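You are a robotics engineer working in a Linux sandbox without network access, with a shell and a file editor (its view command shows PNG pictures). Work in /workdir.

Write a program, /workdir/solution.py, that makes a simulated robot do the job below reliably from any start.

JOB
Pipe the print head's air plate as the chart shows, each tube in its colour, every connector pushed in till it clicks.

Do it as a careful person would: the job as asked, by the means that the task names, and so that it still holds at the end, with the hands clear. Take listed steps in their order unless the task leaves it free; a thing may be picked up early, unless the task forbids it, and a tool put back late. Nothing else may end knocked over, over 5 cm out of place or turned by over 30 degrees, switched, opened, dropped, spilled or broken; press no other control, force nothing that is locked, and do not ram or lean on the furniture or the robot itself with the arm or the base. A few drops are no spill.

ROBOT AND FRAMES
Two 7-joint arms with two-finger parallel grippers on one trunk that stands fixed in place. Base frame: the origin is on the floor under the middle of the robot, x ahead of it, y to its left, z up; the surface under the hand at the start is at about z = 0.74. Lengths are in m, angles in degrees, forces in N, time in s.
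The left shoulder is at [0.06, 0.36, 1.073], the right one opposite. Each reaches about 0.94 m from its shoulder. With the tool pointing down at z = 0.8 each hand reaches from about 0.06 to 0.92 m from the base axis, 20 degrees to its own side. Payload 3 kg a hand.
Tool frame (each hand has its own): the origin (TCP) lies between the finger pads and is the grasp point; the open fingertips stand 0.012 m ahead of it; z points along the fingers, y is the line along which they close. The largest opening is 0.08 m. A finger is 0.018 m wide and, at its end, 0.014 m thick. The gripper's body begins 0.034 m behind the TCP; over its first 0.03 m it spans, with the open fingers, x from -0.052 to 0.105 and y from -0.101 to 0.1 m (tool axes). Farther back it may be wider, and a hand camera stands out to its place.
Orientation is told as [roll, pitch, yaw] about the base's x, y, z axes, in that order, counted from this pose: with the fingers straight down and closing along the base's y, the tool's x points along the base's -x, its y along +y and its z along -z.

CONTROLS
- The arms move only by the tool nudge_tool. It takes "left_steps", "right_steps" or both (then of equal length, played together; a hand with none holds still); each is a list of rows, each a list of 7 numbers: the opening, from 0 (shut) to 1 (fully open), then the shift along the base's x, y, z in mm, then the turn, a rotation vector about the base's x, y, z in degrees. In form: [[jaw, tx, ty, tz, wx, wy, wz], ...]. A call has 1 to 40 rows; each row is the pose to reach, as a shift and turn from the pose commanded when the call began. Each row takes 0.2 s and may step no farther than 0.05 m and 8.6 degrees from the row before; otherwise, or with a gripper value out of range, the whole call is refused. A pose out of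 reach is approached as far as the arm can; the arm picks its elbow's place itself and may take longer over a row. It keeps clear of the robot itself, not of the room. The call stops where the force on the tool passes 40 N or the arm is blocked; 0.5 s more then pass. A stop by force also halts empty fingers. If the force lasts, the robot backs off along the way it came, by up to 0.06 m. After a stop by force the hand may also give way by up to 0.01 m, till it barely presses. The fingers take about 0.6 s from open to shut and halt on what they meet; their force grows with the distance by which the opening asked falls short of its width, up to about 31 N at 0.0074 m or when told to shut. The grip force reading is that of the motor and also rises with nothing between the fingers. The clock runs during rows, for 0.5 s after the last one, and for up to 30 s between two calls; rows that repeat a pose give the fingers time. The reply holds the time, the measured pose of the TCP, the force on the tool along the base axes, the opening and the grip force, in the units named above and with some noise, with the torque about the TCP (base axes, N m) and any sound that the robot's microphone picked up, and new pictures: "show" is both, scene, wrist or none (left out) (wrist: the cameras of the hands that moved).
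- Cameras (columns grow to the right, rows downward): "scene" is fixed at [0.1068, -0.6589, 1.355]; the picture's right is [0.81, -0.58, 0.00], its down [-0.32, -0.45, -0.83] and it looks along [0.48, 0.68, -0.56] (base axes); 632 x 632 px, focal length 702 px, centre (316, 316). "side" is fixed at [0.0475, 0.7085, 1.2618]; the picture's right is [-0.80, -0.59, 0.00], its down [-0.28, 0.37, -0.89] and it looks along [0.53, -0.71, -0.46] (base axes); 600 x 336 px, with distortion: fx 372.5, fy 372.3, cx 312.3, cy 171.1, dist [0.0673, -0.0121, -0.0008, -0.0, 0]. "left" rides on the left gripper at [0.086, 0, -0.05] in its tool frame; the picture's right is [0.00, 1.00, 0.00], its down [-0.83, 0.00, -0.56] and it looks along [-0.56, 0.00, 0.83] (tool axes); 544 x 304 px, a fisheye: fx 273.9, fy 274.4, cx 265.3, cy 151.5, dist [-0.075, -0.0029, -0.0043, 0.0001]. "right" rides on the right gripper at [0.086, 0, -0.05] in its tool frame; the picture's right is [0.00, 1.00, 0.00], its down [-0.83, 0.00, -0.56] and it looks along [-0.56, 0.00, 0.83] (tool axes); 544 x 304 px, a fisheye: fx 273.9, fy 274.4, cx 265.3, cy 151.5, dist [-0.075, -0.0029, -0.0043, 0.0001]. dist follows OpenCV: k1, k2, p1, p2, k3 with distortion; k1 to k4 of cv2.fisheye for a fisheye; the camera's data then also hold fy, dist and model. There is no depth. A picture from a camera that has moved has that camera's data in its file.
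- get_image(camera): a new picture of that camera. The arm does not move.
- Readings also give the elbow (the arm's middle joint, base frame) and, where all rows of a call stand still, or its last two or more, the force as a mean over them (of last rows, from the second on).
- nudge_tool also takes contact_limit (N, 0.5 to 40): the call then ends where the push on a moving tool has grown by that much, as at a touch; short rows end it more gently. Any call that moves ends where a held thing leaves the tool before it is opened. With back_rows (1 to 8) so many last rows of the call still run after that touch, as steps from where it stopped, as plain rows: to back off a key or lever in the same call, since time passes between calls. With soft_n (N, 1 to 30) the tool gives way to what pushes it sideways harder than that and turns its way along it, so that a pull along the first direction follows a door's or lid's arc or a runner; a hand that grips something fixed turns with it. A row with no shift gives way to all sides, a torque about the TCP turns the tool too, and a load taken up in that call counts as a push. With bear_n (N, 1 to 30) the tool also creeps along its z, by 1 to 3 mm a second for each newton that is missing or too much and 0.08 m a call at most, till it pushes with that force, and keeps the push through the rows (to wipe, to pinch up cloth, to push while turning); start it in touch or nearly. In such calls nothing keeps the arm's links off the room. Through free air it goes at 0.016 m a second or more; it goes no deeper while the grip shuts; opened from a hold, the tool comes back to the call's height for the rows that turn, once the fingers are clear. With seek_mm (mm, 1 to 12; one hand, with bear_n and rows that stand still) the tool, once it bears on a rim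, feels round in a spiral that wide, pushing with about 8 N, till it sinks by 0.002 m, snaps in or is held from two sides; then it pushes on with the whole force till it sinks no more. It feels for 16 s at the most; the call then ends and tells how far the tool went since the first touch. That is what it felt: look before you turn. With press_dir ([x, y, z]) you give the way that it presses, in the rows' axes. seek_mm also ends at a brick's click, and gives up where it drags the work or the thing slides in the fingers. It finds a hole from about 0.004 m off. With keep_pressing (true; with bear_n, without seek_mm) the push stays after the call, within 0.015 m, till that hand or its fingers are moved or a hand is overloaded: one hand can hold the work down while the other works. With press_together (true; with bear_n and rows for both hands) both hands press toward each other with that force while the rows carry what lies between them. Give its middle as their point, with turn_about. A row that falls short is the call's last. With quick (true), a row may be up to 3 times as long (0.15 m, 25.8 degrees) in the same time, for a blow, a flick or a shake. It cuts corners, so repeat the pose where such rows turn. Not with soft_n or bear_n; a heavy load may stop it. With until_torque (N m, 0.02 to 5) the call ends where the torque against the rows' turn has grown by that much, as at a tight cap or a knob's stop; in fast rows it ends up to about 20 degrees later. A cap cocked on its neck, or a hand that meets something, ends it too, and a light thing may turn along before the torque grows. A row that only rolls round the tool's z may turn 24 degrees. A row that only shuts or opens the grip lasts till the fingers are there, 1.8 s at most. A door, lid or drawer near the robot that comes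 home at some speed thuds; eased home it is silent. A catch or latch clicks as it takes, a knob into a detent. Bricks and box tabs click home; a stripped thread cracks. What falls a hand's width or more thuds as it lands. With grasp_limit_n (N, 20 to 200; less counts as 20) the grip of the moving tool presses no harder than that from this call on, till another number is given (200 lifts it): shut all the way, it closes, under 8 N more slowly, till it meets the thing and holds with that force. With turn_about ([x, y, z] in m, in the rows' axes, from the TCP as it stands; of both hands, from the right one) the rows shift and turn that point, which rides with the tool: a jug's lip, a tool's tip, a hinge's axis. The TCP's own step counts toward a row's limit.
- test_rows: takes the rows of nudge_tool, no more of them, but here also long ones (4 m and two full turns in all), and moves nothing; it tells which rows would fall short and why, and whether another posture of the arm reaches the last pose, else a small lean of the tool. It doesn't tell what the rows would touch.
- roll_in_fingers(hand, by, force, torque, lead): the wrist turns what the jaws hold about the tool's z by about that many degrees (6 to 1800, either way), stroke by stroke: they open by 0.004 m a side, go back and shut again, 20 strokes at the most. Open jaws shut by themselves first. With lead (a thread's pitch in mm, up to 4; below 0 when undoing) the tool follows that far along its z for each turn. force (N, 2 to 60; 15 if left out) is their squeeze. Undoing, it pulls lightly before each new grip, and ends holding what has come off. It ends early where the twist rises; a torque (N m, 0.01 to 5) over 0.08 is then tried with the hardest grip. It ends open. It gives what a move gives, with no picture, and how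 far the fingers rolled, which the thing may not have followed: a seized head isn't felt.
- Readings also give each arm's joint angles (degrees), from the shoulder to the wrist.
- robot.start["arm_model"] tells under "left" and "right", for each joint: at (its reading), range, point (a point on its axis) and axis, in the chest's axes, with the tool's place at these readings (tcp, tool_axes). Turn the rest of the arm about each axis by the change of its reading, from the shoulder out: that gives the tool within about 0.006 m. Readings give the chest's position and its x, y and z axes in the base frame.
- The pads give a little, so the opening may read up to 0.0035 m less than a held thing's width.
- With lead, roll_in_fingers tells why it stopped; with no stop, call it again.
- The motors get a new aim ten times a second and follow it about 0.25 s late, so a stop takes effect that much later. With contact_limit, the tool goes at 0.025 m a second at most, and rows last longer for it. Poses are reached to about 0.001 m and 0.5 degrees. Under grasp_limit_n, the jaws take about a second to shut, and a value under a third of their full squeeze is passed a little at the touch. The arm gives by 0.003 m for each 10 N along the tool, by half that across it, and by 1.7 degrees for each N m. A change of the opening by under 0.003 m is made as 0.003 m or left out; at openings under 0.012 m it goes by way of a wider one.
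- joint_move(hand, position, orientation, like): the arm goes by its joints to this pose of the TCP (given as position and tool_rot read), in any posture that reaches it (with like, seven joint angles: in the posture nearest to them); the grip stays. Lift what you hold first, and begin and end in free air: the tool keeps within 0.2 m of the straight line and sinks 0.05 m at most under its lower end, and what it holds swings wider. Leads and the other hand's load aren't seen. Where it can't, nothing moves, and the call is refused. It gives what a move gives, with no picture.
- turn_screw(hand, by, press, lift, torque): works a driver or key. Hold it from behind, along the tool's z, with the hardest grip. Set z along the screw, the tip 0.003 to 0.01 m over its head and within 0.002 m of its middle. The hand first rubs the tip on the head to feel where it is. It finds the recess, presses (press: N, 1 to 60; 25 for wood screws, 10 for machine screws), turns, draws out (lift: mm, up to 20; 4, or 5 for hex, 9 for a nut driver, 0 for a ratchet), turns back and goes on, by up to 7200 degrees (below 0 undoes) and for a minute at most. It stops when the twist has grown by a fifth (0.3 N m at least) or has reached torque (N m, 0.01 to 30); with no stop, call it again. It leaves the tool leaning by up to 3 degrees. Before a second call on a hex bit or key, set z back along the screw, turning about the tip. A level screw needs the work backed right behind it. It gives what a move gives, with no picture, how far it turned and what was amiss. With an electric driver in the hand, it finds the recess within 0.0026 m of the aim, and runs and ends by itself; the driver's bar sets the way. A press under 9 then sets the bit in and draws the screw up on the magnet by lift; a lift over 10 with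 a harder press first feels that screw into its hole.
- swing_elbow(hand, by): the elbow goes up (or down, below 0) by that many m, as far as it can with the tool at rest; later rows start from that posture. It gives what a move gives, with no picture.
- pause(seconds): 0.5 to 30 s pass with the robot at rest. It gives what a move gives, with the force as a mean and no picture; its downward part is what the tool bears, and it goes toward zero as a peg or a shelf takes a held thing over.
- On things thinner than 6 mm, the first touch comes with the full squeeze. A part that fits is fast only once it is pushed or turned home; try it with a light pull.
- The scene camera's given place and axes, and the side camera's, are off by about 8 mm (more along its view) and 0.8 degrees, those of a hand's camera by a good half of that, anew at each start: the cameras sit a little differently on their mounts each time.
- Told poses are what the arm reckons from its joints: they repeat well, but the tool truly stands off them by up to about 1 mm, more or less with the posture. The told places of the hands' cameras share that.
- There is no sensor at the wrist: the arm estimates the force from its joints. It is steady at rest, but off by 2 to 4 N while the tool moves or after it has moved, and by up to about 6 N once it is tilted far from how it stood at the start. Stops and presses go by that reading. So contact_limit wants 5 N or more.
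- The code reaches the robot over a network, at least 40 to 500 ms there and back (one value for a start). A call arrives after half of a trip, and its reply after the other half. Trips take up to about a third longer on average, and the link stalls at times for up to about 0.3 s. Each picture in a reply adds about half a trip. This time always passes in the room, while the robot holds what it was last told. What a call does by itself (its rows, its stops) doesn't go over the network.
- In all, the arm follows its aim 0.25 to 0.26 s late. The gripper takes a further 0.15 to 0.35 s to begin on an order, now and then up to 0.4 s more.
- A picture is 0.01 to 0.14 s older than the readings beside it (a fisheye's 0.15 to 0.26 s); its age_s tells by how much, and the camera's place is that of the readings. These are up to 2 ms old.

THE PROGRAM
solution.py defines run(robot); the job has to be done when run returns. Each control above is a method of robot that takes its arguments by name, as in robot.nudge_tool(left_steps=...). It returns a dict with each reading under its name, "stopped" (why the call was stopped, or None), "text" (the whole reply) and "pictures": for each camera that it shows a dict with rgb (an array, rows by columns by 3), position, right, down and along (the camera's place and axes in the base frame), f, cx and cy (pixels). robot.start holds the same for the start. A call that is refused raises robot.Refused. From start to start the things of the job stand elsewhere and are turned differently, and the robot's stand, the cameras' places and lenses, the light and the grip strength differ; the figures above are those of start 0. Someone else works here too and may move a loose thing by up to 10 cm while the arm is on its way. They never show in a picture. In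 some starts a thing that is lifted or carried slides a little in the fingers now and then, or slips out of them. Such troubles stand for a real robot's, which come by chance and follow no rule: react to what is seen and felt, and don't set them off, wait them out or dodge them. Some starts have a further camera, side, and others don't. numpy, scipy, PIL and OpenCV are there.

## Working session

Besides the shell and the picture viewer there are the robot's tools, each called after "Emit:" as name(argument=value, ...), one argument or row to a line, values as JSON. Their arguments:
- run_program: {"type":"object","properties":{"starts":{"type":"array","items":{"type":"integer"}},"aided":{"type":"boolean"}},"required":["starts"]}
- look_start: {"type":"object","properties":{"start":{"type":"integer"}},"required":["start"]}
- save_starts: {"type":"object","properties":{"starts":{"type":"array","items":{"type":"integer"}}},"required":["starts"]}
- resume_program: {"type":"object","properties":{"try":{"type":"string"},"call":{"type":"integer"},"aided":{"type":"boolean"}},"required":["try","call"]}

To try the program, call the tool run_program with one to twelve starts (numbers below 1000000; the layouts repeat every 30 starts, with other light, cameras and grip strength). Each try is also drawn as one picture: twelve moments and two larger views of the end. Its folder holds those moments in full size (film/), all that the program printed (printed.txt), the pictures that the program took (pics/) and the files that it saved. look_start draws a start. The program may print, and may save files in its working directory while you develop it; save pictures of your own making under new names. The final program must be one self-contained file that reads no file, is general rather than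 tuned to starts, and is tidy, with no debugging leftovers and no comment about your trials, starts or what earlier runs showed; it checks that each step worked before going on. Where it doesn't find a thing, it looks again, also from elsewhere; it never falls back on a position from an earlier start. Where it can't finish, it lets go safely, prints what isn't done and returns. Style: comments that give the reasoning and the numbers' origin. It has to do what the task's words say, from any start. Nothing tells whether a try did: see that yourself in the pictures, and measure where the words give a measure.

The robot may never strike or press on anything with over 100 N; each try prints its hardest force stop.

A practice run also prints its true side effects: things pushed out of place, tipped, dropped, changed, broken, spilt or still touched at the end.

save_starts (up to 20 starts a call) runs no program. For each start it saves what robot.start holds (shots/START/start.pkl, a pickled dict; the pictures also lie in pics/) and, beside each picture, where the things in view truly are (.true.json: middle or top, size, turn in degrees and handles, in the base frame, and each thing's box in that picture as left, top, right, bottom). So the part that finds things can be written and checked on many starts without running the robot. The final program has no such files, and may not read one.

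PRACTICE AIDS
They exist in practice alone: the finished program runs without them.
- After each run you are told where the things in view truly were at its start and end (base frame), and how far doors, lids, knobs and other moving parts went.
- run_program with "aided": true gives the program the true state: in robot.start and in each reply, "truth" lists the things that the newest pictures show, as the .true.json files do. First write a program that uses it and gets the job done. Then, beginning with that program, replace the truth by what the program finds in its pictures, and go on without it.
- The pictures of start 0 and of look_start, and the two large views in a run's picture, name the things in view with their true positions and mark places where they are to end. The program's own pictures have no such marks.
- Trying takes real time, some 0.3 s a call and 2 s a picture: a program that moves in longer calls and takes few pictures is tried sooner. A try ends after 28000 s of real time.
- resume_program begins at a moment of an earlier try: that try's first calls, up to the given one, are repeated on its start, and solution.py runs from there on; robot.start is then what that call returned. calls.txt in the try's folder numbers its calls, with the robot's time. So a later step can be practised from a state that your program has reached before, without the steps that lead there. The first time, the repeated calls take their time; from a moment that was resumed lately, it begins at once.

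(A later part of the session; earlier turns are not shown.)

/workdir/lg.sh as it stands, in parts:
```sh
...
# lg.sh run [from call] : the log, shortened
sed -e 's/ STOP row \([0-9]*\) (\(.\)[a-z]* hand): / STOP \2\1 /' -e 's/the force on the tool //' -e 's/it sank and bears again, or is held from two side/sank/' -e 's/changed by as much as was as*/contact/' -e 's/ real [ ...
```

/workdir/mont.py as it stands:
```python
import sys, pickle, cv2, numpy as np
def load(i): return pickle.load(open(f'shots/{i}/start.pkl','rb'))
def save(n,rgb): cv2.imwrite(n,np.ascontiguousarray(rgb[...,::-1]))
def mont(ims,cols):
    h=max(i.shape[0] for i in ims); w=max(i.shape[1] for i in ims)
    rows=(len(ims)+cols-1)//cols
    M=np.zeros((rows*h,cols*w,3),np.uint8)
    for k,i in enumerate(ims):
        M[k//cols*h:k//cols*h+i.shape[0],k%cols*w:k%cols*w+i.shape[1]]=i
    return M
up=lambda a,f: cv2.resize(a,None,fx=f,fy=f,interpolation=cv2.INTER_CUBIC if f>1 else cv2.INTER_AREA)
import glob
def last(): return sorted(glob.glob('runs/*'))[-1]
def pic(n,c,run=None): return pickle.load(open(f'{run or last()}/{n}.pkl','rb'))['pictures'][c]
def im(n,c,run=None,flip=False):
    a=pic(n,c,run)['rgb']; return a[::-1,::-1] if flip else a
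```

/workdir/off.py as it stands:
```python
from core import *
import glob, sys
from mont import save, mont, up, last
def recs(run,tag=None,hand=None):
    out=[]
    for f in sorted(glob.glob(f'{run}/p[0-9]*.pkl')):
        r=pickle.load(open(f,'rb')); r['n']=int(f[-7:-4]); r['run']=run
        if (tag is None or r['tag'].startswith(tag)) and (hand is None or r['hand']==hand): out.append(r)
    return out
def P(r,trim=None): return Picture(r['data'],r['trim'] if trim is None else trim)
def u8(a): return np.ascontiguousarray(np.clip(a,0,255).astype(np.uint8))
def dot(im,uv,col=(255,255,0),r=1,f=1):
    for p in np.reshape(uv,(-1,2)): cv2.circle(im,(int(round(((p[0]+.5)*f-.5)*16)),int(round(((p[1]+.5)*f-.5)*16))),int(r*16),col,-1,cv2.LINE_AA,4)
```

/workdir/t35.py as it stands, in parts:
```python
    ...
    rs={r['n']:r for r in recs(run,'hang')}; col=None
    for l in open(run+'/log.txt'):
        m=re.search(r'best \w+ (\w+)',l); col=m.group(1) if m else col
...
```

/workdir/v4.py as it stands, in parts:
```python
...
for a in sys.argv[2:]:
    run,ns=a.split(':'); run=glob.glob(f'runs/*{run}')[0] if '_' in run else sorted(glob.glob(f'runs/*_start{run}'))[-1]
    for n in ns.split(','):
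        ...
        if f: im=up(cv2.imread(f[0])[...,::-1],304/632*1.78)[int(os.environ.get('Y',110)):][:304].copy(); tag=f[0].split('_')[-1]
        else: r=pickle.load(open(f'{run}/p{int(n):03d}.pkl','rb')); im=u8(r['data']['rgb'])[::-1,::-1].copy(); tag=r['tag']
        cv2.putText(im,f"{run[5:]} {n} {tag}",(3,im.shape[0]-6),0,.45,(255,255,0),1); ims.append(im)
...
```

Emit:
run_program(
  starts=[15,3,7,19,25,0,1,22,13,11],
  aided=true,
)

```text
start 15: the program ran to its end; ended at 460 s after 257 calls; force stops 3, the hardest at 50 N; side effects: air tube black is still touched; air tube orange is still touched; picture: runs/026_start15/film.png
truly, at the start (base frame, m): black air tube middle [0.309, 0.187, 0.744]; black tube connector middle [0.275, 0.088, 0.746], turned 166.0 degrees; black tube connector middle [0.315, 0.084, 0.746], turned 172.0 degrees; green air tube middle [0.628, 0.303, 0.743]; green tube connector middle [0.572, 0.215, 0.746], turned -3.0 degrees; green tube connector middle [0.609, 0.2, 0.746], turned 148.0 degrees; orange air tube middle [0.493, 0.308, 0.743]; orange tube connector middle [0.476, 0.205, 0.746], turned 30.0 degrees; orange tube connector middle [0.516, 0.207, 0.746], turned 30.0 degrees; green air tube middle [0.367, -0.423, 0.743]; green tube connector middle [0.366, -0.318, 0.746], turned 18.0 degrees; green tube connector middle [0.405, -0.326, 0.746], turned 159.0 degrees; orange air tube middle [0.459, -0.443, 0.743]; orange tube connector middle [0.438, -0.34, 0.746], turned 103.0 degrees; orange tube connector middle [0.478, -0.34, 0.746], turned 19.0 degrees; green air tube middle [0.356, 0.265, 0.743]
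truly, at the end (base frame, m): black air tube middle [0.395, -0.014, 0.911]; black tube connector middle [0.406, -0.026, 0.81], turned -44.0 degrees; black tube connector middle [0.404, 0.044, 0.811], turned -55.0 degrees; green air tube middle [0.628, 0.303, 0.743]; green tube connector middle [0.572, 0.215, 0.746], turned -3.0 degrees; green tube connector middle [0.609, 0.2, 0.746], turned 148.0 degrees; orange air tube middle [0.454, 0.003, 0.878]; orange tube connector middle [0.393, -0.093, 0.81], turned -93.0 degrees; orange tube connector middle [0.557, 0.026, 0.809], turned -119.0 degrees; green air tube middle [0.367, -0.423, 0.743]; green tube connector middle [0.366, -0.318, 0.746], turned 18.0 degrees; green tube connector middle [0.405, -0.326, 0.746], turned 159.0 degrees; orange air tube middle [0.459, -0.443, 0.743]; orange tube connector middle [0.438, -0.34, 0.746], turned 103.0 degrees; orange tube connector middle [0.478, -0.34, 0.746], turned 19.0 degrees; green air tube middle [0.462, 0.026, 0.877]
SQUEEGEE UP to 1B: a move was stopped: stopped in row 4 (right hand): the force on the tool passed its limit at 50 N (the readings are from after the stop); the commanded pose is now the measured one
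a move was stopped: stopped in row 3 (right hand): the force on the tool passed its limit at 48 N (the readings are from after the stop); the commanded pose is now the measured one
not done: the green tube from FLOOD DOWN to 2A
not done: the orange tube from FLOOD UP to 2B
not done: the orange tube from LIFT DOWN to 3B
not done: the green tube from LIFT UP to 3A

start 3: the program ran to its end; ended at 1691 s after 812 calls; force stops 0; side effects: none; picture: runs/026_start3/film.png
truly, at the start (base frame, m): black air tube middle [0.468, 0.395, 0.743]; black tube connector middle [0.436, 0.296, 0.746], turned 12.0 degrees; black tube connector middle [0.476, 0.291, 0.746], turned 163.0 degrees; green air tube middle [0.756, 0.37, 0.743]; green tube connector middle [0.711, 0.275, 0.746], turned 4.0 degrees; green tube connector middle [0.75, 0.265, 0.746], turned 155.0 degrees; orange air tube middle [0.654, 0.419, 0.743]; orange tube connector middle [0.63, 0.317, 0.746], turned 25.0 degrees; orange tube connector middle [0.669, 0.316, 0.746], turned 25.0 degrees; green air tube middle [0.558, -0.347, 0.744]; green tube connector middle [0.52, -0.243, 0.746], turned 18.0 degrees; green tube connector middle [0.561, -0.25, 0.747], turned -159.0 degrees; orange air tube middle [0.608, -0.335, 0.744]; orange tube connector middle [0.6, -0.234, 0.746], turned 169.0 degrees; orange tube connector middle [0.642, -0.232, 0.746], turned 169.0 degrees; green air tube middle [0.588, 0.404, 0.743]
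truly, at the end (base frame, m): black air tube middle [0.574, 0.125, 0.895]; black tube connector middle [0.556, 0.075, 0.81], turned -53.0 degrees; black tube connector middle [0.555, 0.145, 0.81], turned -62.0 degrees; green air tube middle [0.627, 0.091, 0.861]; green tube connector middle [0.707, 0.19, 0.81], turned 51.0 degrees; green tube connector middle [0.58, 0.006, 0.81], turned 126.0 degrees; orange air tube middle [0.599, 0.098, 0.879]; orange tube connector middle [0.707, 0.126, 0.809], turned 52.0 degrees; orange tube connector middle [0.543, 0.006, 0.81], turned 90.0 degrees; green air tube middle [0.639, -0.072, 0.887]; green tube connector middle [0.707, -0.118, 0.809], turned 77.0 degrees; green tube connector middle [0.581, -0.118, 0.81], turned 117.0 degrees; orange air tube middle [0.606, 0.018, 0.876]; orange tube connector middle [0.543, -0.056, 0.81], turned -85.0 degrees; orange tube connector middle [0.707, 0.004, 0.809], turned -111.0 degrees; green air tube middle [0.609, 0.034, 0.875]
SQUEEGEE DOWN to 1A: a connector does not click
SQUEEGEE DOWN to 1A: a connector does not click
FLOOD UP to 2B: the stem did not find FLOOD UP

start 7: the program ran to its end; ended at 1791 s after 894 calls; force stops 0; side effects: none; picture: runs/026_start7/film.png
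truly, at the start (base frame, m): black air tube middle [0.463, 0.202, 0.743]; black tube connector middle [0.461, 0.097, 0.746], turned 29.0 degrees; black tube connector middle [0.5, 0.104, 0.746], turned 180.0 degrees; green air tube middle [0.726, 0.204, 0.744]; green tube connector middle [0.749, 0.103, 0.746], turned 27.0 degrees; green tube connector middle [0.787, 0.117, 0.746], turned 26.0 degrees; orange air tube middle [0.665, 0.173, 0.745]; orange tube connector middle [0.636, 0.072, 0.746], turned -6.0 degrees; orange tube connector middle [0.676, 0.069, 0.746], turned -1.0 degrees; green air tube middle [0.474, -0.526, 0.743]; green tube connector middle [0.485, -0.422, 0.746], turned 11.0 degrees; green tube connector middle [0.523, -0.434, 0.746], turned 152.0 degrees; orange air tube middle [0.562, -0.518, 0.743]; orange tube connector middle [0.587, -0.417, 0.746], turned 78.0 degrees; orange tube connector middle [0.623, -0.434, 0.746], turned -6.0 degrees; green air tube middle [0.601, 0.171, 0.743]
truly, at the end (base frame, m): black air tube middle [0.561, -0.099, 0.902]; black tube connector middle [0.555, -0.125, 0.81], turned -46.0 degrees; black tube connector middle [0.554, -0.054, 0.81], turned -72.0 degrees; green air tube middle [0.613, -0.153, 0.876]; green tube connector middle [0.58, -0.255, 0.81], turned -57.0 degrees; green tube connector middle [0.707, -0.132, 0.809], turned -113.0 degrees; orange air tube middle [0.602, -0.1, 0.88]; orange tube connector middle [0.543, -0.194, 0.809], turned -95.0 degrees; orange tube connector middle [0.707, -0.074, 0.809], turned -107.0 degrees; green air tube middle [0.637, -0.274, 0.888]; green tube connector middle [0.707, -0.318, 0.809], turned 77.0 degrees; green tube connector middle [0.58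, -0.319, 0.81], turned 114.0 degrees; orange air tube middle [0.609, -0.195, 0.89]; orange tube connector middle [0.543, -0.256, 0.81], turned -86.0 degrees; orange tube connector middle [0.707, -0.196, 0.809], turned -111.0 degrees; green air tube middle [0.615, -0.076, 0.88]
AIR to P: the stem did not find AIR
LIFT DOWN to 3B: a connector does not click
LIFT DOWN to 3B: no orange connector hangs where it should
LIFT DOWN to 3B: no orange connector hangs where it should
LIFT DOWN to 3B: no orange connector hangs where it should
not done: the orange tube from LIFT DOWN to 3B

start 19: the program ran to its end; ended at 460 s after 257 calls; force stops 2, the hardest at 55 N; side effects: air tube black is still touched; air tube orange is still touched; picture: runs/026_start19/film.png
truly, at the start (base frame, m): black air tube middle [0.372, 0.191, 0.743]; black tube connector middle [0.354, 0.088, 0.746], turned 20.0 degrees; black tube connector middle [0.394, 0.089, 0.746], turned 171.0 degrees; green air tube middle [0.645, 0.229, 0.743]; green tube connector middle [0.62, 0.127, 0.746], turned 16.0 degrees; green tube connector middle [0.66, 0.125, 0.746], turned 167.0 degrees; orange air tube middle [0.536, 0.217, 0.743]; orange tube connector middle [0.526, 0.113, 0.746], turned 43.0 degrees; orange tube connector middle [0.566, 0.117, 0.746], turned 55.0 degrees; green air tube middle [0.467, -0.544, 0.745]; green tube connector middle [0.406, -0.454, 0.746], turned -153.0 degrees; green tube connector middle [0.443, -0.447, 0.746], turned -153.0 degrees; orange air tube middle [0.478, -0.559, 0.745]; orange tube connector middle [0.495, -0.456, 0.747], turned -43.0 degrees; orange tube connector middle [0.539, -0.471, 0.746], turned -27.0 degrees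; green air tube middle [0.476, 0.168, 0.743]
truly, at the end (base frame, m): black air tube middle [0.442, -0.116, 0.909]; black tube connector middle [0.455, -0.126, 0.81], turned -50.0 degrees; black tube connector middle [0.454, -0.055, 0.81], turned -55.0 degrees; green air tube middle [0.645, 0.229, 0.743]; green tube connector middle [0.62, 0.127, 0.746], turned 16.0 degrees; green tube connector middle [0.66, 0.125, 0.746], turned 167.0 degrees; orange air tube middle [0.503, -0.098, 0.877]; orange tube connector middle [0.443, -0.193, 0.81], turned -96.0 degrees; orange tube connector middle [0.606, -0.074, 0.81], turned -115.0 degrees; green air tube middle [0.467, -0.544, 0.745]; green tube connector middle [0.406, -0.454, 0.746], turned -153.0 degrees; green tube connector middle [0.443, -0.447, 0.746], turned -153.0 degrees; orange air tube middle [0.478, -0.559, 0.745]; orange tube connector middle [0.495, -0.456, 0.747], turned -43.0 degrees; orange tube connector middle [0.539, -0.471, 0.746], turned -27.0 degrees; green air tube middle [0.511, -0.074, 0.875]
SQUEEGEE UP to 1B: a move was stopped: stopped in row 5 (right hand): the force on the tool passed its limit at 55 N (the readings are from after the stop); the commanded pose is now the measured one
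a move was stopped: stopped in row 2 (right hand): the force on the tool passed its limit at 49 N (the readings are from after the stop); the commanded pose is now the measured one
not done: the green tube from FLOOD DOWN to 2A
not done: the orange tube from FLOOD UP to 2B
not done: the orange tube from LIFT DOWN to 3B
not done: the green tube from LIFT UP to 3A

start 25: the program ran to its end; ended at 1649 s after 972 calls; force stops 0; side effects: none; picture: runs/026_start25/film.png
truly, at the start (base frame, m): black air tube middle [0.358, 0.367, 0.744]; black tube connector middle [0.317, 0.26, 0.746], turned 166.0 degrees; black tube connector middle [0.359, 0.275, 0.746], turned 159.0 degrees; green air tube middle [0.699, 0.309, 0.743]; green tube connector middle [0.626, 0.234, 0.746], turned -14.0 degrees; green tube connector middle [0.659, 0.212, 0.746], turned 136.0 degrees; orange air tube middle [0.494, 0.352, 0.743]; orange tube connector middle [0.486, 0.248, 0.746], turned 34.0 degrees; orange tube connector middle [0.525, 0.252, 0.746], turned 34.0 degrees; green air tube middle [0.305, -0.372, 0.743]; green tube connector middle [0.315, -0.268, 0.746], turned 12.0 degrees; green tube connector middle [0.354, -0.28, 0.746], turned 152.0 degrees; orange air tube middle [0.447, -0.368, 0.743]; orange tube connector middle [0.442, -0.263, 0.746], turned 95.0 degrees; orange tube connector middle [0.482, -0.269, 0.746], turned 10.0 degrees; green air tube middle [0.407, 0.328, 0.744]
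truly, at the end (base frame, m): black air tube middle [0.377, 0.403, 0.753]; black tube connector middle [0.328, 0.285, 0.747], turned 160.0 degrees; black tube connector middle [0.497, 0.451, 0.747], turned -65.0 degrees; green air tube middle [0.461, -0.007, 0.877]; green tube connector middle [0.43, -0.106, 0.81], turned -55.0 degrees; green tube connector middle [0.557, 0.018, 0.81], turned -112.0 degrees; orange air tube middle [0.451, 0.047, 0.882]; orange tube connector middle [0.557, 0.076, 0.809], turned 51.0 degrees; orange tube connector middle [0.393, -0.043, 0.809], turned 86.0 degrees; green air tube middle [0.488, -0.126, 0.885]; green tube connector middle [0.43, -0.168, 0.809], turned -74.0 degrees; green tube connector middle [0.557, -0.168, 0.809], turned -113.0 degrees; orange air tube middle [0.455, -0.033, 0.878]; orange tube connector middle [0.393, -0.106, 0.81], turned -86.0 degrees; orange tube connector middle [0.557, -0.046, 0.809], turned -105.0 degrees; green air tube middle [0.46, 0.062, 0.861]
AIR to P: the black tube could not be picked up
AIR to P: the black tube could not be picked up
AIR to P: the black tube could not be picked up
AIR to P: the black tube could not be picked up
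not done: the black tube from AIR to P

start 0: the program ran to its end; ended at 1911 s after 955 calls; force stops 0; side effects: none; picture: runs/026_start0/film.png
truly, at the start (base frame, m): black air tube middle [0.392, 0.361, 0.743]; black tube connector middle [0.394, 0.256, 0.746], turned 31.0 degrees; black tube connector middle [0.433, 0.265, 0.746], turned -178.0 degrees; green air tube middle [0.722, 0.356, 0.744]; green tube connector middle [0.756, 0.254, 0.746], turned -155.0 degrees; green tube connector middle [0.781, 0.276, 0.746], turned -157.0 degrees; orange air tube middle [0.682, 0.364, 0.744]; orange tube connector middle [0.658, 0.264, 0.746], turned 174.0 degrees; orange tube connector middle [0.683, 0.261, 0.747], turned -153.0 degrees; green air tube middle [0.362, -0.285, 0.742]; green tube connector middle [0.387, -0.183, 0.746], turned -24.0 degrees; green tube connector middle [0.423, -0.2, 0.746], turned -24.0 degrees; orange air tube middle [0.516, -0.326, 0.743]; orange tube connector middle [0.526, -0.222, 0.746], turned 87.0 degrees; orange tube connector middle [0.564, -0.234, 0.746], turned 2.0 degrees; green air tube middle [0.477, 0.37, 0.743]
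truly, at the end (base frame, m): black air tube middle [0.516, 0.117, 0.846]; black tube connector middle [0.504, 0.146, 0.809], turned 105.0 degrees; black tube connector middle [0.506, 0.075, 0.81], turned 124.0 degrees; green air tube middle [0.564, 0.04, 0.881]; green tube connector middle [0.53, -0.056, 0.81], turned -56.0 degrees; green tube connector middle [0.657, 0.068, 0.809], turned -112.0 degrees; orange air tube middle [0.549, 0.098, 0.88]; orange tube connector middle [0.657, 0.126, 0.809], turned 51.0 degrees; orange tube connector middle [0.493, 0.007, 0.81], turned 88.0 degrees; green air tube middle [0.598, -0.051, 0.862]; green tube connector middle [0.53, -0.117, 0.81], turned -71.0 degrees; green tube connector middle [0.657, -0.117, 0.81], turned -113.0 degrees; orange air tube middle [0.56, 0.009, 0.889]; orange tube connector middle [0.493, -0.055, 0.809], turned -86.0 degrees; orange tube connector middle [0.657, 0.004, 0.809], turned -111.0 degrees; green air tube middle [0.577, 0.092, 0.86]
SQUEEGEE DOWN to 1A: a connector does not click
SQUEEGEE DOWN to 1A: a connector does not click
FLOOD UP to 2B: a connector does not click
FLOOD UP to 2B: the tube is caught
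LIFT DOWN to 3B: no orange connector hangs where it should
LIFT DOWN to 3B: no orange connector hangs where it should
LIFT DOWN to 3B: no orange connector hangs where it should
LIFT DOWN to 3B: no orange connector hangs where it should
not done: the orange tube from LIFT DOWN to 3B

start 1: the program ran to its end; ended at 1235 s after 712 calls; force stops 0; side effects: none; picture: runs/026_start1/film.png
truly, at the start (base frame, m): black air tube middle [0.376, 0.256, 0.743]; black tube connector middle [0.34, 0.158, 0.746], turned 10.0 degrees; black tube connector middle [0.379, 0.152, 0.746], turned 160.0 degrees; green air tube middle [0.658, 0.222, 0.745]; green tube connector middle [0.695, 0.126, 0.746], turned 34.0 degrees; green tube connector middle [0.73, 0.145, 0.746], turned 34.0 degrees; orange air tube middle [0.608, 0.259, 0.743]; orange tube connector middle [0.549, 0.173, 0.746], turned 11.0 degrees; orange tube connector middle [0.586, 0.157, 0.746], turned 24.0 degrees; green air tube middle [0.389, -0.473, 0.743]; green tube connector middle [0.344, -0.378, 0.746], turned 43.0 degrees; green tube connector middle [0.383, -0.368, 0.746], turned -177.0 degrees; orange air tube middle [0.498, -0.482, 0.743]; orange tube connector middle [0.488, -0.377, 0.746], turned 98.0 degrees; orange tube connector middle [0.528, -0.381, 0.746], turned 13.0 degrees; green air tube middle [0.503, 0.249, 0.743]
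truly, at the end (base frame, m): black air tube middle [0.467, -0.017, 0.851]; black tube connector middle [0.456, -0.075, 0.81], turned -52.0 degrees; black tube connector middle [0.454, -0.004, 0.809], turned -59.0 degrees; green air tube middle [0.511, -0.107, 0.876]; green tube connector middle [0.48, -0.206, 0.81], turned -55.0 degrees; green tube connector middle [0.607, -0.082, 0.809], turned -119.0 degrees; orange air tube middle [0.502, -0.051, 0.881]; orange tube connector middle [0.443, -0.143, 0.809], turned -95.0 degrees; orange tube connector middle [0.607, -0.024, 0.809], turned -112.0 degrees; green air tube middle [0.539, -0.219, 0.883]; green tube connector middle [0.607, -0.268, 0.81], turned 78.0 degrees; green tube connector middle [0.48, -0.268, 0.809], turned 107.0 degrees; orange air tube middle [0.507, -0.132, 0.876]; orange tube connector middle [0.607, -0.146, 0.809], turned 71.0 degrees; orange tube connector middle [0.443, -0.206, 0.81], turned 105.0 degrees; green air tube middle [0.515, -0.026, 0.88]
LIFT DOWN to 3B: a connector does not click

start 22: the program ran to its end; ended at 438 s after 267 calls; force stops 2, the hardest at 65 N; side effects: air tube black is still touched; air tube orange is still touched; picture: runs/026_start22/film.png
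truly, at the start (base frame, m): black air tube middle [0.407, 0.213, 0.743]; black tube connector middle [0.388, 0.11, 0.746], turned 20.0 degrees; black tube connector middle [0.428, 0.111, 0.746], turned 170.0 degrees; green air tube middle [0.768, 0.111, 0.743]; green tube connector middle [0.79, 0.008, 0.746], turned 42.0 degrees; green tube connector middle [0.827, 0.024, 0.746], turned -167.0 degrees; orange air tube middle [0.563, 0.193, 0.744]; orange tube connector middle [0.598, 0.093, 0.746], turned 29.0 degrees; orange tube connector middle [0.631, 0.114, 0.746], turned 30.0 degrees; green air tube middle [0.429, -0.516, 0.743]; green tube connector middle [0.434, -0.412, 0.746], turned 15.0 degrees; green tube connector middle [0.473, -0.422, 0.746], turned 155.0 degrees; orange air tube middle [0.57, -0.555, 0.743]; orange tube connector middle [0.528, -0.459, 0.746], turned 143.0 degrees; orange tube connector middle [0.553, -0.455, 0.746], turned -177.0 degrees; green air tube middle [0.526, 0.178, 0.744]
truly, at the end (base frame, m): black air tube middle [0.491, -0.113, 0.909]; black tube connector middle [0.505, -0.126, 0.81], turned -54.0 degrees; black tube connector middle [0.504, -0.055, 0.81], turned -60.0 degrees; green air tube middle [0.562, -0.074, 0.876]; green tube connector middle [0.53, -0.193, 0.81], turned -54.0 degrees; green tube connector middle [0.656, -0.01, 0.81], turned -118.0 degrees; orange air tube middle [0.552, -0.099, 0.879]; orange tube connector middle [0.657, -0.074, 0.809], turned 55.0 degrees; orange tube connector middle [0.493, -0.193, 0.809], turned 89.0 degrees; green air tube middle [0.429, -0.516, 0.743]; green tube connector middle [0.434, -0.412, 0.746], turned 15.0 degrees; green tube connector middle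 [0.473, -0.422, 0.746], turned 155.0 degrees; orange air tube middle [0.57, -0.555, 0.743]; green air tube middle [0.563, 0.167, 0.743]; green tube connector middle [0.503, 0.078, 0.747], turned 5.0 degrees; green tube connector middle [0.541, 0.069, 0.747], turned 49.0 degrees
SQUEEGEE UP to 1B: a move was stopped: stopped in row 5 (right hand): the force on the tool passed its limit at 50 N (the readings are from after the stop); the commanded pose is now the measured one
a move was stopped: stopped in row 3 (right hand): the force on the tool passed its limit at 65 N (the readings are from after the stop); the commanded pose is now the measured one
not done: the green tube from FLOOD DOWN to 2A
not done: the orange tube from FLOOD UP to 2B
not done: the orange tube from LIFT DOWN to 3B
not done: the green tube from LIFT UP to 3A

start 13: the program ran to its end; ended at 1311 s after 733 calls; force stops 0; side effects: none; picture: runs/026_start13/film.png
truly, at the start (base frame, m): black air tube middle [0.326, 0.32, 0.743]; black tube connector middle [0.317, 0.216, 0.746], turned 25.0 degrees; black tube connector middle [0.357, 0.22, 0.746], turned 176.0 degrees; green air tube middle [0.607, 0.276, 0.743]; green tube connector middle [0.612, 0.172, 0.746], turned 33.0 degrees; green tube connector middle [0.651, 0.181, 0.746], turned -176.0 degrees; orange air tube middle [0.533, 0.321, 0.743]; orange tube connector middle [0.511, 0.219, 0.746], turned 26.0 degrees; orange tube connector middle [0.55, 0.218, 0.746], turned 26.0 degrees; green air tube middle [0.372, -0.414, 0.743]; green tube connector middle [0.298, -0.341, 0.746], turned 64.0 degrees; green tube connector middle [0.331, -0.318, 0.746], turned -158.0 degrees; orange air tube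 middle [0.468, -0.469, 0.743]; orange tube connector middle [0.423, -0.375, 0.746], turned 128.0 degrees; orange tube connector middle [0.462, -0.365, 0.746], turned 32.0 degrees; green air tube middle [0.446, 0.289, 0.743]
truly, at the end (base frame, m): black air tube middle [0.42, 0.021, 0.861]; black tube connector middle [0.404, 0.046, 0.809], turned 104.0 degrees; black tube connector middle [0.406, -0.025, 0.81], turned 119.0 degrees; green air tube middle [0.458, -0.054, 0.865]; green tube connector middle [0.43, -0.155, 0.81], turned -53.0 degrees; green tube connector middle [0.557, -0.032, 0.81], turned -115.0 degrees; orange air tube middle [0.452, -0.001, 0.881]; orange tube connector middle [0.393, -0.093, 0.81], turned -98.0 degrees; orange tube connector middle [0.557, 0.026, 0.809], turned -116.0 degrees; green air tube middle [0.49, -0.167, 0.88]; green tube connector middle [0.557, -0.218, 0.809], turned 75.0 degrees; green tube connector middle [0.43, -0.218, 0.809], turned 115.0 degrees; orange air tube middle [0.487, -0.11, 0.839]; orange tube connector middle [0.396, -0.157, 0.814], turned -85.0 degrees; orange tube connector middle [0.518, -0.126, 0.756], turned -50.0 degrees; green air tube middle [0.459, 0.031, 0.867]
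FLOOD UP to 2B: a connector does not click
FLOOD UP to 2B: a connector does not click
FLOOD UP to 2B: the tube is caught
FLOOD UP to 2B: a move was stopped: stopped in row 6 (right hand): the held thing left the tool; the commanded pose is now the measured one
not done: the orange tube from FLOOD UP to 2B

start 11: the program ran to its end; ended at 937 s after 533 calls; force stops 2, the hardest at 64 N; side effects: none; picture: runs/026_start11/film.png
truly, at the start (base frame, m): black air tube middle [0.369, 0.41, 0.742]; black tube connector middle [0.41, 0.314, 0.746], turned -146.0 degrees; black tube connector middle [0.443, 0.336, 0.747], turned -150.0 degrees; green air tube middle [0.678, 0.38, 0.744]; green tube connector middle [0.693, 0.278, 0.746], turned 17.0 degrees; green tube connector middle [0.732, 0.289, 0.746], turned 21.0 degrees; orange air tube middle [0.622, 0.42, 0.745]; orange tube connector middle [0.595, 0.318, 0.746], turned 176.0 degrees; orange tube connector middle [0.635, 0.317, 0.746], turned 176.0 degrees; green air tube middle [0.432, -0.331, 0.743]; green tube connector middle [0.385, -0.238, 0.746], turned 45.0 degrees; green tube connector middle [0.423, -0.227, 0.746], turned -175.0 degrees; orange air tube middle [0.577, -0.318, 0.743]; orange tube connector middle [0.532, -0.224, 0.746], turned 117.0 degrees; orange tube connector middle [0.571, -0.214, 0.746], turned 33.0 degrees; green air tube middle [0.448, 0.294, 0.743]
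truly, at the end (base frame, m): black air tube middle [0.521, 0.072, 0.894]; black tube connector middle [0.504, 0.145, 0.81], turned 103.0 degrees; black tube connector middle [0.505, 0.074, 0.81], turned 124.0 degrees; green air tube middle [0.657, 0.372, 0.743]; green tube connector middle [0.691, 0.277, 0.746], turned -170.0 degrees; green tube connector middle [0.729, 0.293, 0.747], turned -175.0 degrees; orange air tube middle [0.59, 0.181, 0.826]; orange tube connector middle [0.586, 0.107, 0.755], turned -157.0 degrees; orange tube connector middle [0.657, 0.126, 0.809], turned -110.0 degrees; green air tube middle [0.432, -0.331, 0.743]; green tube connector middle [0.385, -0.238, 0.746], turned 45.0 degrees; green tube connector middle [0.423, -0.227, 0.746], turned -175.0 degrees; orange air tube middle [0.577, -0.318, 0.743]; orange tube connector middle [0.532, -0.224, 0.746], turned 117.0 degrees; orange tube connector middle [0.571, -0.214, 0.746], turned 33.0 degrees; green air tube middle [0.494, 0.412, 0.746]
SQUEEGEE DOWN to 1A: the connector slipped out
SQUEEGEE DOWN to 1A: a connector does not click
SQUEEGEE DOWN to 1A: the connector was missed
SQUEEGEE DOWN to 1A: the connector was missed
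SQUEEGEE UP to 1B: a move was stopped: stopped in row 6 (right hand): the force on the tool passed its limit at 42 N (the readings are from after the stop); the commanded pose is now the measured one
a move was stopped: stopped in row 3 (right hand): the force on the tool passed its limit at 64 N (the readings are from after the stop); the commanded pose is now the measured one
not done: the green tube from SQUEEGEE DOWN to 1A
not done: the orange tube from SQUEEGEE UP to 1B
not done: the green tube from FLOOD DOWN to 2A
not done: the orange tube from FLOOD UP to 2B
not done: the orange tube from LIFT DOWN to 3B
not done: the green tube from LIFT UP to 3A
```

```bash
cd /workdir && cat > tr.py <<'E'
import sys,re,glob
# tr.py RUN pattern nbefore [max per start] [starts]
run,pat,nb=sys.argv[1],sys.argv[2],int(sys.argv[3]); mx=int(sys.argv[4]) if len(sys.argv)>4 else 1
def short(l):
    l=l.strip()
    for a,b in ((r' STOP row (\d+) \((.)\w+ hand\): ',r' STOP \2\1 '),('the force on the tool ',''),(r'it sank and bears again.*?side','sank'),(r'changed by as much as was( as?)?','contact'),(r' real \d+',''),(r' op [\d.]+ q \[[^]]*\]',''),('heard: ',''),(r' \[\]$',''),(r' op 0.01[12]\d*$',''),(r'TROUBLE a move was stopped.*?at (\d+ N).*',r'TROUBLE \1'),(r'^call ',''),(r'^(== [A-Z ]*) call (\d+).*',r'\1 \2'),(r' true (\[[^]]*\]) tilt (\d+)',r' T\1/\2'),(r' l \[.*? r \[',' r ['),(r'\(row.*?: the arm ','('),(r' \d+\.\d STOP',' STOP')):
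        l=re.sub(a,b,l)
    return l[:170]
for d in sorted(glob.glob(f'runs/{run}_start*')):
    s=d.split('start')[1]
    if len(sys.argv)>5 and s not in sys.argv[5].split(','): continue
    L=[short(l) for l in open(d+'/log.txt') if not re.search(r'OFF right 0.0(0[789]|1[01])\d* 0(\.\d)? |^  pinched',l)]; k=0
    for i,l in enumerate(L):
        if re.search(pat,l) and k<mx: k+=1; print(f'#{s}:','|'.join(L[max(0,i-nb):i+1]))
E
python3 tr.py 026 "does not click" 8 1
```

```text
#0: 130 STOP r5 sank|held 130 [7.5,-4.4] tip [0.2,0.7,-6.8]  |132 OFF right 0.0122 0 [34,57,13,82,35,7,-55]|133 OFF right 0.0122 0 [35,57,12,82,35,8,-55]|held 133 [7.5,-4.4] tip [0.2,0.9,-6.8]  |137 OFF right 0.0144 0 [38,55,8,82,33,9,-50]|138 OFF right 0.0139 0 [39,55,7,82,33,10,-49]|shoulder  call 139 t 260.2 r [0.659,0.191,0.841] [0,-37,60]|TROUBLE a connector does not click
#1: held 521 [9.1,-4.0] tip [-0.1,-0.3,2.2]  |523 STOP r5 sank|523 SHORT right (would meet the robot's body; short by 0.0 m and 0.0 degrees)|held 523 [9.1,-4.0] tip [1.5,2.4,-6.3]  |525 STOP r13 contact |held 525 [9.1,-4.0] tip [1.4,2.3,-6.4]  |529 STOP r18 contact |shoulder  call 530 t 917.7 r [0.608,-0.204,0.841] [0,-37,60]|TROUBLE a connector does not click
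#11: locate 173 off [0.023,-0.332,-0.106] tilt [11.6,8.1] 0.94 0.94|held 177 [9.0,-4.0] |port SQUEEGEE DOWN 2 [-0.446,0.648,-0.115]|held 186 [8.8,-4.0] tip [-0.6,0.4,1.8]  |188 STOP r5 the held thing left the tool; the commanded pose |held 188 [8.8,-4.0] tip [-0.8,0.4,-15.6]   op 0.0|held 191 [8.8,-4.0] tip [-0.8,0.4,-16.0]   op 0.0|shoulder  call 197 t 322.2 r [0.658,0.19,0.827] [0,-37,60]|TROUBLE a connector does not click
#13: held 412 [8.9,-7.2] tip [0.8,-0.5,2.6]  T[-1.4, -3.1, -0.7]/1|414 STOP r5 sank|held 414 [8.9,-7.2] tip [-0.3,-0.9,-5.9]  T[-1.1, -1.5, -0.2]/8|416 STOP r13 contact |held 416 [8.9,-7.2] tip [-0.2,-0.8,-6.0]  T[-1.1, -1.5, -0.2]/8|420 OFF right 0.0045 0 [25,24,5,127,103,17,-130]|421 STOP r2 the held thing left the tool; the commanded pose |shoulder  call 422 t 745.4 r [0.56,-0.093,0.834] [0,-37,60]|TROUBLE a connector does not click
#3: 140 STOP r5 sank|held 140 [8.5,-10.5] tip [-0.3,-0.8,-6.5]  |142 OFF right 0.0124 0 [32,62,14,73,28,10,-53]|143 OFF right 0.0123 0 [32,62,13,73,28,11,-52]|held 143 [8.5,-10.5] tip [-0.1,-0.6,-6.5]  |147 OFF right 0.0059 0 [36,63,7,68,25,16,-45]|148 OFF right 0.0059 0 [36,63,7,67,25,17,-45]|shoulder  call 149 t 305.9 r [0.709,0.19,0.833] [0,-37,60]|TROUBLE a connector does not click
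#7: held 612 [7.9,-7.6] tip [-0.7,-0.2,2.5]  |613 STOP r5 sank|held 613 [7.9,-7.6] tip [0.2,-2.8,-7.6]  |615 STOP r11 contact |held 615 [7.9,-7.6] tip [0.3,-2.8,-7.6]  |619 OFF right 0.0054 0 [-48,26,43,137,45,34,-133]|620 OFF right 0.0051 0 [-48,26,43,137,45,34,-132]|shoulder  call 621 t 1206.2 r [0.543,-0.315,0.832] [0,-41,85]|TROUBLE a connector does not click
```

```bash
cd /workdir && python3 tr.py 026 "TROUBLE \d+ N" 3 1; python3 tr.py 026 "slipped out" 9 1; python3 tr.py 026 "did not find" 20 1 7;  python3 tr.py 026 "picked up" 14 1
```

```text
#11: locate 515 off [-0.229,0.841,0.286] tilt [-10.9,-2.0] 0.94 0.87 T[0.2, -1.0, 1.1]/11|held 519 [10.2,-7.6] T[0.5, -1.6, 1.1]/3|524 STOP r6 passed its limit at 42 N (t|TROUBLE 42 N
#15: LEAN 246 pressed 1A:51/36 1B:51/32 P:11/135|247 OFF right 0.0066 0 [23,23,23,124,-16,34,-63]|248 STOP r4 passed its limit at 50 N (t|TROUBLE 50 N
#19: LEAN 246 pressed 1A:51/31 1B:51/31 P:15/144|247 OFF right 0.0063 0 [-101,-24,137,129,28,34,-105]|248 STOP r5 passed its limit at 55 N (t|TROUBLE 55 N
#22: LEAN 256 pressed 1A:52/34 1B:50/31 P:14/141|257 OFF right 0.0066 0 [-93,-40,123,118,48,47,-119]|258 STOP r5 passed its limit at 50 N (t|TROUBLE 50 N
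#11: best left green -0.5 [0.446,0.312,0.744] -129.4718 0.128|over 0.5 0.8752|105 STOP l10 contact|locate 115 off [-2.1,-8.7,3.0] tilt [11.0,8.7] 0.95 0.88|held 119 [10.2,-4.0] |port SQUEEGEE DOWN 2 [-0.589,0.321,0.694]|held 128 [10.2,-4.0] tip [0.4,0.2,2.2]  |130 STOP r5 sank|held 130 [10.2,-4.0] tip [2.3,4.8,-13.3]   op 0.0109|TROUBLE the connector slipped out
#7: over -2.0 0.7682|33 STOP l9 contact|locate 43 off [-6.3,-5.1,-2.5] tilt [-2.4,-0.6] 0.78 0.93 T[0.3, -2.4, 1.5]/3|held 47 [8.1,-4.0] T[2.7, -4.5, -0.2]/17|port AIR 2 [-0.509,-0.291,0.753]|held 56 [8.2,-4.0] tip [0.762,-0.21,1.49]  T[2.4, -4.5, -0.2]/2|58 STOP r5 sank|held 58 [8.2,-4.0] tip [0.1,-4.7,-10.3]  T[1.9, -4.2, -0.4]/2|held 63 [7.1,-4.0] tip [0.3,3.0,2.2]  T[1.9, -4.8, -0.9]/2|65 STOP r5 sank|held 65 [7.1,-4.0] tip [-3.0,6.7,-5.9]  T[2.2, -4.7, -0.8]/6|held 70 [6.7,-4.0] tip [1.6,0.0,2.1]  T[2.5, -4.7, -0.8]/6|72 STOP r5 sank|held 72 [6.7,-4.0] tip [1.8,-3.4,-8.9]  T[2.3, -4.5, -0.8]/7|held 77 [6.7,-4.0] tip [-0.4,2.6,2.5]  T[2.5, -4.4, -1.2]/6|79 STOP r5 sank|held 79 [6.7,-4.0] tip [-2.2,-3.1,-8.7]  T[2.2, -4.9, -1.0]/8|held 84 [6.5,-4.0] tip [1.3,5.1,1.8]  T[1.8, -4.8, -1.5]/7|86 STOP r5 sank|held 86 [6.5,-4.0] tip [6.1,5.6,-8.7]  T[2.1, -5.3, -1.0]/15|TROUBLE the stem did not find AIR
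#25: 88 SHORT left  (would meet the robot's body; short by 0.007 m and 0.0 degrees)|88 OFF left 0.0699 0.1 [51,-13,-68,174,-48,16,-70]|89 SHORT left  (would meet the robot's body; short by 0.004 m and 0.0 degrees)|90 SHORT left  (would meet the robot's body; short by 0.003 m and 0.0 degrees)|90 OFF left 0.0772 0.1 [51,-12,-69,174,-48,16,-70]|best left black 13.75 [0.34,0.39,0.744] -86.1847 0.133|100 SHORT left  (would meet the robot's body; short by 0.01 m and 0.0 degrees)|100 OFF left 0.0194 0.3 [52,-9,-72,174,-43,12,-63]|over -1.0 0.666|102 SHORT left  (would meet the robot's body; short by 0.004 m and 0.0 degrees)|102 OFF left 0.0615 0.3 [52,-9,-71,174,-44,12,-63]|103 SHORT left  (would meet the robot's body; short by 0.003 m and 0.0 degrees)|104 SHORT left  (would meet the robot's body; short by 0.003 m and 0.0 degrees)|104 OFF left 0.0705 0.3 [52,-9,-71,174,-44,12,-63]|TROUBLE the black tube could not be picked up
```

```bash
cd /workdir && cat > v5.py <<'E'
from off import *
# v5.py cols start:n,n ... ; the held connector, enlarged
ims=[]
for a in sys.argv[2:]:
    run,ns=a.split(':'); run=f'runs/{run}' if '_' in run else sorted(glob.glob(f'runs/*_start{run}'))[-1]
    for n in ns.split(','):
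        r=pickle.load(open(f'{run}/p{int(n):03d}.pkl','rb')); im=up(u8(r['data']['rgb']*1.25)[::-1,::-1][:150,214:344].copy(),2)
        cv2.putText(im,f"{run[14:]} {n} {r['tag']}",(3,im.shape[0]-6),0,.45,(255,255,0),1); ims.append(im)
save('v/a.png',mont(ims,int(sys.argv[1])))
E
for s in 0 1 13 3 7 11; do echo -n "$s: "; python3 -c "
from off import *
print(*[(r['n'],r['tag'][:4]) for r in recs('runs/026_start$s') if r['tag'] in('stuck','shoulder')][:7])"; done; python3 v5.py 6 0:123,131,139 3:133,141,149 1:516,524,530 13:407,415,422 7:51,59,614,621 11:119,123,131,181
```

```text
0: (86, 'stuc') (131, 'stuc') (139, 'shou') (167, 'stuc') (175, 'shou') (228, 'stuc') (236, 'shou')
1: (58, 'stuc') (64, 'shou') (92, 'stuc') (136, 'stuc') (258, 'stuc') (336, 'stuc') (524, 'stuc')
13: (333, 'stuc') (415, 'stuc') (422, 'shou') (479, 'stuc') (486, 'shou') (607, 'stuc')
3: (127, 'stuc') (134, 'stuc') (141, 'stuc') (149, 'shou') (177, 'stuc') (185, 'shou') (493, 'stuc')
7: (59, 'stuc') (66, 'stuc') (73, 'stuc') (80, 'stuc') (87, 'stuc') (119, 'stuc') (303, 'stuc')
11: (58, 'stuc') (131, 'stuc') (189, 'stuc') (197, 'shou')Traceback (most recent call last):
  File "/workdir/v5.py", line 7, in <module>
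    r=pickle.load(open(f'{run}/p{int(n):03d}.pkl','rb')); im=up(u8(r['data']['rgb']*1.25)[::-1,::-1][:150,214:344].copy(),2)
                  ~~~~^^^^^^^^^^^^^^^^^^^^^^^^^^^^^^^^^
FileNotFoundError: [Errno 2] No such file or directory: 'runs/026_start3/p133.pkl'
```

```bash
cd /workdir && sed -i "s|r=pickle.load(open(f'{run}/p{int(n):03d}.pkl','rb')); im=up|n=max(k for k in range(int(n)+1) if os.path.exists(f'{run}/p{k:03d}.pkl')); r=pickle.load(open(f'{run}/p{n:03d}.pkl','rb')); im=up|" v5.py && python3 v5.py 6 0:126,131,139 3:136,141,149 1:518,524,530 13:409,415,422 7:53,59,614,621 11:125,131
```

```text
(no output)
```

View /workdir/v/a.png

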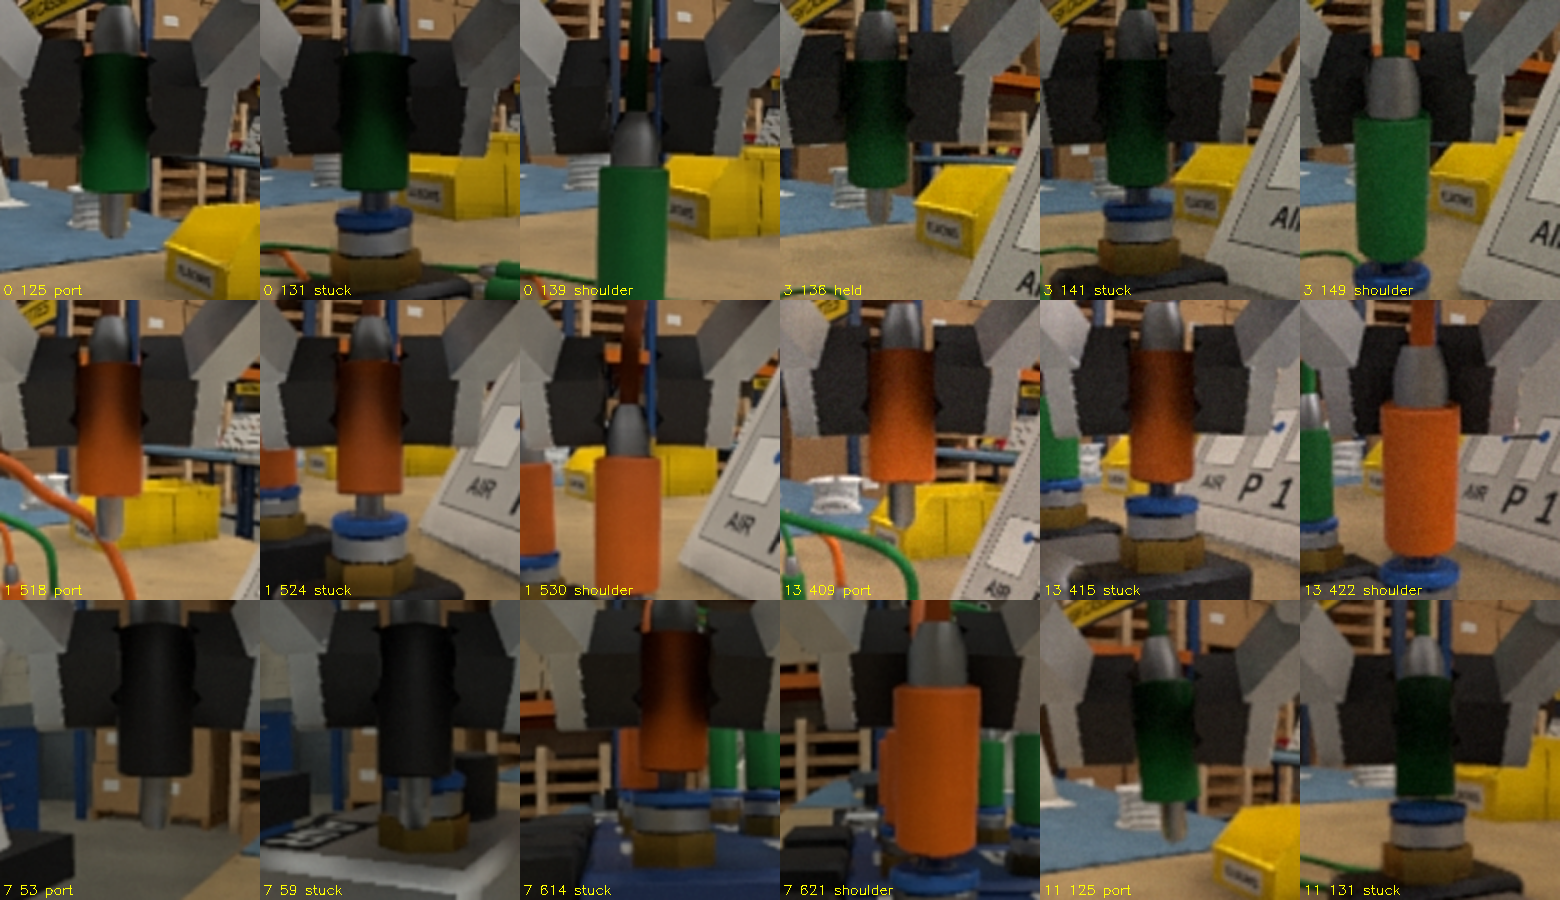

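```bash
cd /workdir && cat > st.py <<'E'
import sys,re,glob
# per insertion: port, held before, tip after seek, how it clicked
for d in sorted(glob.glob(f'runs/{sys.argv[1]}_start*')):
    out=[]; cur=None
    for l in open(d+'/log.txt'):
        m=re.match(r'\s*port (.*) \d \[',l)
        if m: cur=[''.join(w[0] if len(w)>3 else w for w in m.group(1).split())]; out.append(cur); continue
        if cur is None: continue
        if re.search(r'locate|==|LEAN',l): cur=None; continue
        m=re.search(r'held \d+ \[(.*?),(.*?)\] tip \[(.*?),(.*?),(.*?)\]',l)
        if m:
            h,dp,x,y,z=map(float,m.groups())
            if len(cur)==1: cur.append(f'({h:.0f},{dp:.1f})')
            if z<0: cur.append(f'{(x*x+y*y)**.5:.0f}/{-z:.0f}'+('!' if 'snap' in l else ''))
        m=re.search(r'STOP row (\d+).*changed',l)
        if m: cur.append('r'+m.group(1))
        if 'shoulder' in l: cur.append('SH'+('!' if 'snap' in l else 'x'))
    print(d.split('start')[1]+':','; '.join(' '.join(c) for c in out))
E
python3 st.py 026; grep -c thud runs/026_*/log.txt | tr '\n' ' '
```

```text
0: AIR (9,-4.0) 4/12!; P (7,-5.5) 1/9 0/10!; SD (8,-4.4) 1/7 1/7 SHx; SD (7,-4.4) 1/7 1/8 SHx; SD (7,-3.3) 1/6 1/6 SH!; 1A (10,-5.5) 1/10!; SUP (10,-4.8) 2/10!; 1B (7,-4.8) 0/9 0/10!; FD (9,-5.5) 1/11!; 2A (9,-3.6) 1/6 1/10!; FUP (8,-5.5) 0/9!; 2B (8,-5.9) 1/7 r12 1/7 SHx; FUP (9,-5.5) 1/11!; 2B (7,-5.1) 1/9 1/10!; LUP (10,-4.8) 0/10!; 3A (6,-5.1) 0/11!
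1: AIR (9,-4.4) 1/6 r13 1/7 r20 SH!; P (9,-5.2) 0/9 r12 0/11!; SD (9,-4.4) 0/7 1/10!; 1A (10,-4.4) 1/10!; SUP (8,-5.6) 1/10!; 1B (9,-5.2) 1/6 r14 1/10!; FD (9,-5.2) 1/9!; 2A (8,-4.8) 0/8 r12 0/10!; FUP (9,-4.4) 1/10!; 2B (8,-5.2) 1/9!; LD (9,-4.0) 3/6 r13 3/6 r18 SHx; LD (9,-7.7) 2/10!; 3B (8,-5.6) 1/10!; LUP (9,-4.8) 2/6 2/9!; 3A (8,-5.6) 1/10!
11: AIR (8,-0.6) 2/6 2/10!; P (7,-5.6) 1/10!; SD (10,-4.0) 5/13; SD (9,-4.0) 1/16 1/16 SHx; SD (6,-4.8) 3/11!; SUP (10,-6.8) 1/10!
13: AIR (8,-0.6) 1/10!; P (9,-5.2) 1/10!; SD (9,-6.0) 1/9!; 1A (9,-5.2) 0/10!; SUP (8,-8.4) 4/10!; 1B (8,-5.6) 0/10!; FD (9,-6.0) 0/10!; 2A (10,-4.4) 2/7 2/11!; FUP (9,-7.2) 1/6 r13 1/6 SHx; FUP (6,-4.4) 1/10!; 2B (7,-6.4) 0/6 r10 0/6 SHx; LD (10,-5.6) 1/10!; 3B (6,-6.8) 0/8 r12 1/10!; LUP (8,-5.6) 0/10!; 3A (6,-4.4) 1/10!
15: AIR (9,-2.2) 0/10!; P (10,-4.7) 1/8 r13 1/10!; SD (10,-4.7) 0/10!; 1A (10,-4.0) 1/8 r11 1/10!; SUP (10,-5.1) 1/10!; 1B (9,-5.5) 1/8 r13 1/10!
19: AIR (9,-3.7) 0/10!; P (8,-5.0) 1/10!; SD (11,-5.7) 1/11!; 1A (8,-4.7) 0/10!; SUP (9,-5.4) 0/10!; 1B (8,-4.4) 0/10!
22: AIR (8,-1.9) 1/11!; P (10,-5.4) 1/11!; SD (5,-5.4) 2/6 1/10!; 1A (9,-6.2) 1/10!; SUP (9,-5.4) 1/10!; 1B (7,-4.7) 1/10!
25: SD (9,-2.8) 1/7 1/10!; 1A (8,-5.2) 1/7 r11 1/8 SH!; SUP (8,-4.4) 1/10!; 1B (7,-4.4) 0/10!; FD (10,-5.2) 1/10!; 2A (8,-4.8) 1/10!; FUP (5,-6.1) 1/6 1/10!; 2B (8,-6.9) 3/10!; LD (10,-6.1) 0/10!; 3B (9,-7.7) 4/10!; LUP (9,-5.6) 1/10!; 3A (6,-4.0) 1/10!
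3: AIR (8,-2.8) 0/10!; P (8,-4.4) 1/10!; SD (10,-6.8) 4/8 8/11 1/6 1/6 SHx; SD (7,-3.6) 3/6 3/6 SHx SHx; SD (7,-3.6) 1/10!; 1A (8,-3.6) 1/10!; SUP (8,-6.1) 2/10!; 1B (8,-6.0) 2/9!; FD (5,-1.7) 0/10!; 2A (11,-5.6) 0/10!; FUP (11,-4.4) 5/8 6/10 6/9 8/6 8/20; FUP (10,-6.8) 2/10!; 2B (7,-4.5) 1/10!; LD (8,-5.6) 2/10!; 3B (9,-4.8) 0/10!; LUP (8,-5.6) 1/6 0/10!; 3A (8,-5.6) 1/7 1/11!
7: AIR (8,-4.0) 5/10 7/6 4/9 4/9 8/9; AIR (8,-4.0) 4/10 8/10!; P (9,-4.7) 1/10!; SD (9,-4.7) 1/10!; 1A (8,-5.4) 0/10!; SUP (8,-5.8) 1/10!; 1B (6,-5.1) 1/7 r15 1/10!; FD (8,-4.0) 1/8 0/10!; 2A (8,-5.4) 1/10!; FUP (10,-4.0) 0/10!; 2B (9,-5.8) 0/10!; LD (9,-5.1) 0/10!; 3B (8,-8.0) 4/6 7/11 3/8 r11 3/8 SHx; LUP (11,-4.7) 0/11!; 3A (7,-5.1) 1/10!
runs/026_start0/log.txt:0 runs/026_start1/log.txt:0 runs/026_start11/log.txt:1 runs/026_start13/log.txt:1 runs/026_start15/log.txt:0 runs/026_start19/log.txt:0 runs/026_start22/log.txt:0 runs/026_start25/log.txt:0 runs/026_start3/log.txt:0 runs/026_start7/log.txt:0 
```

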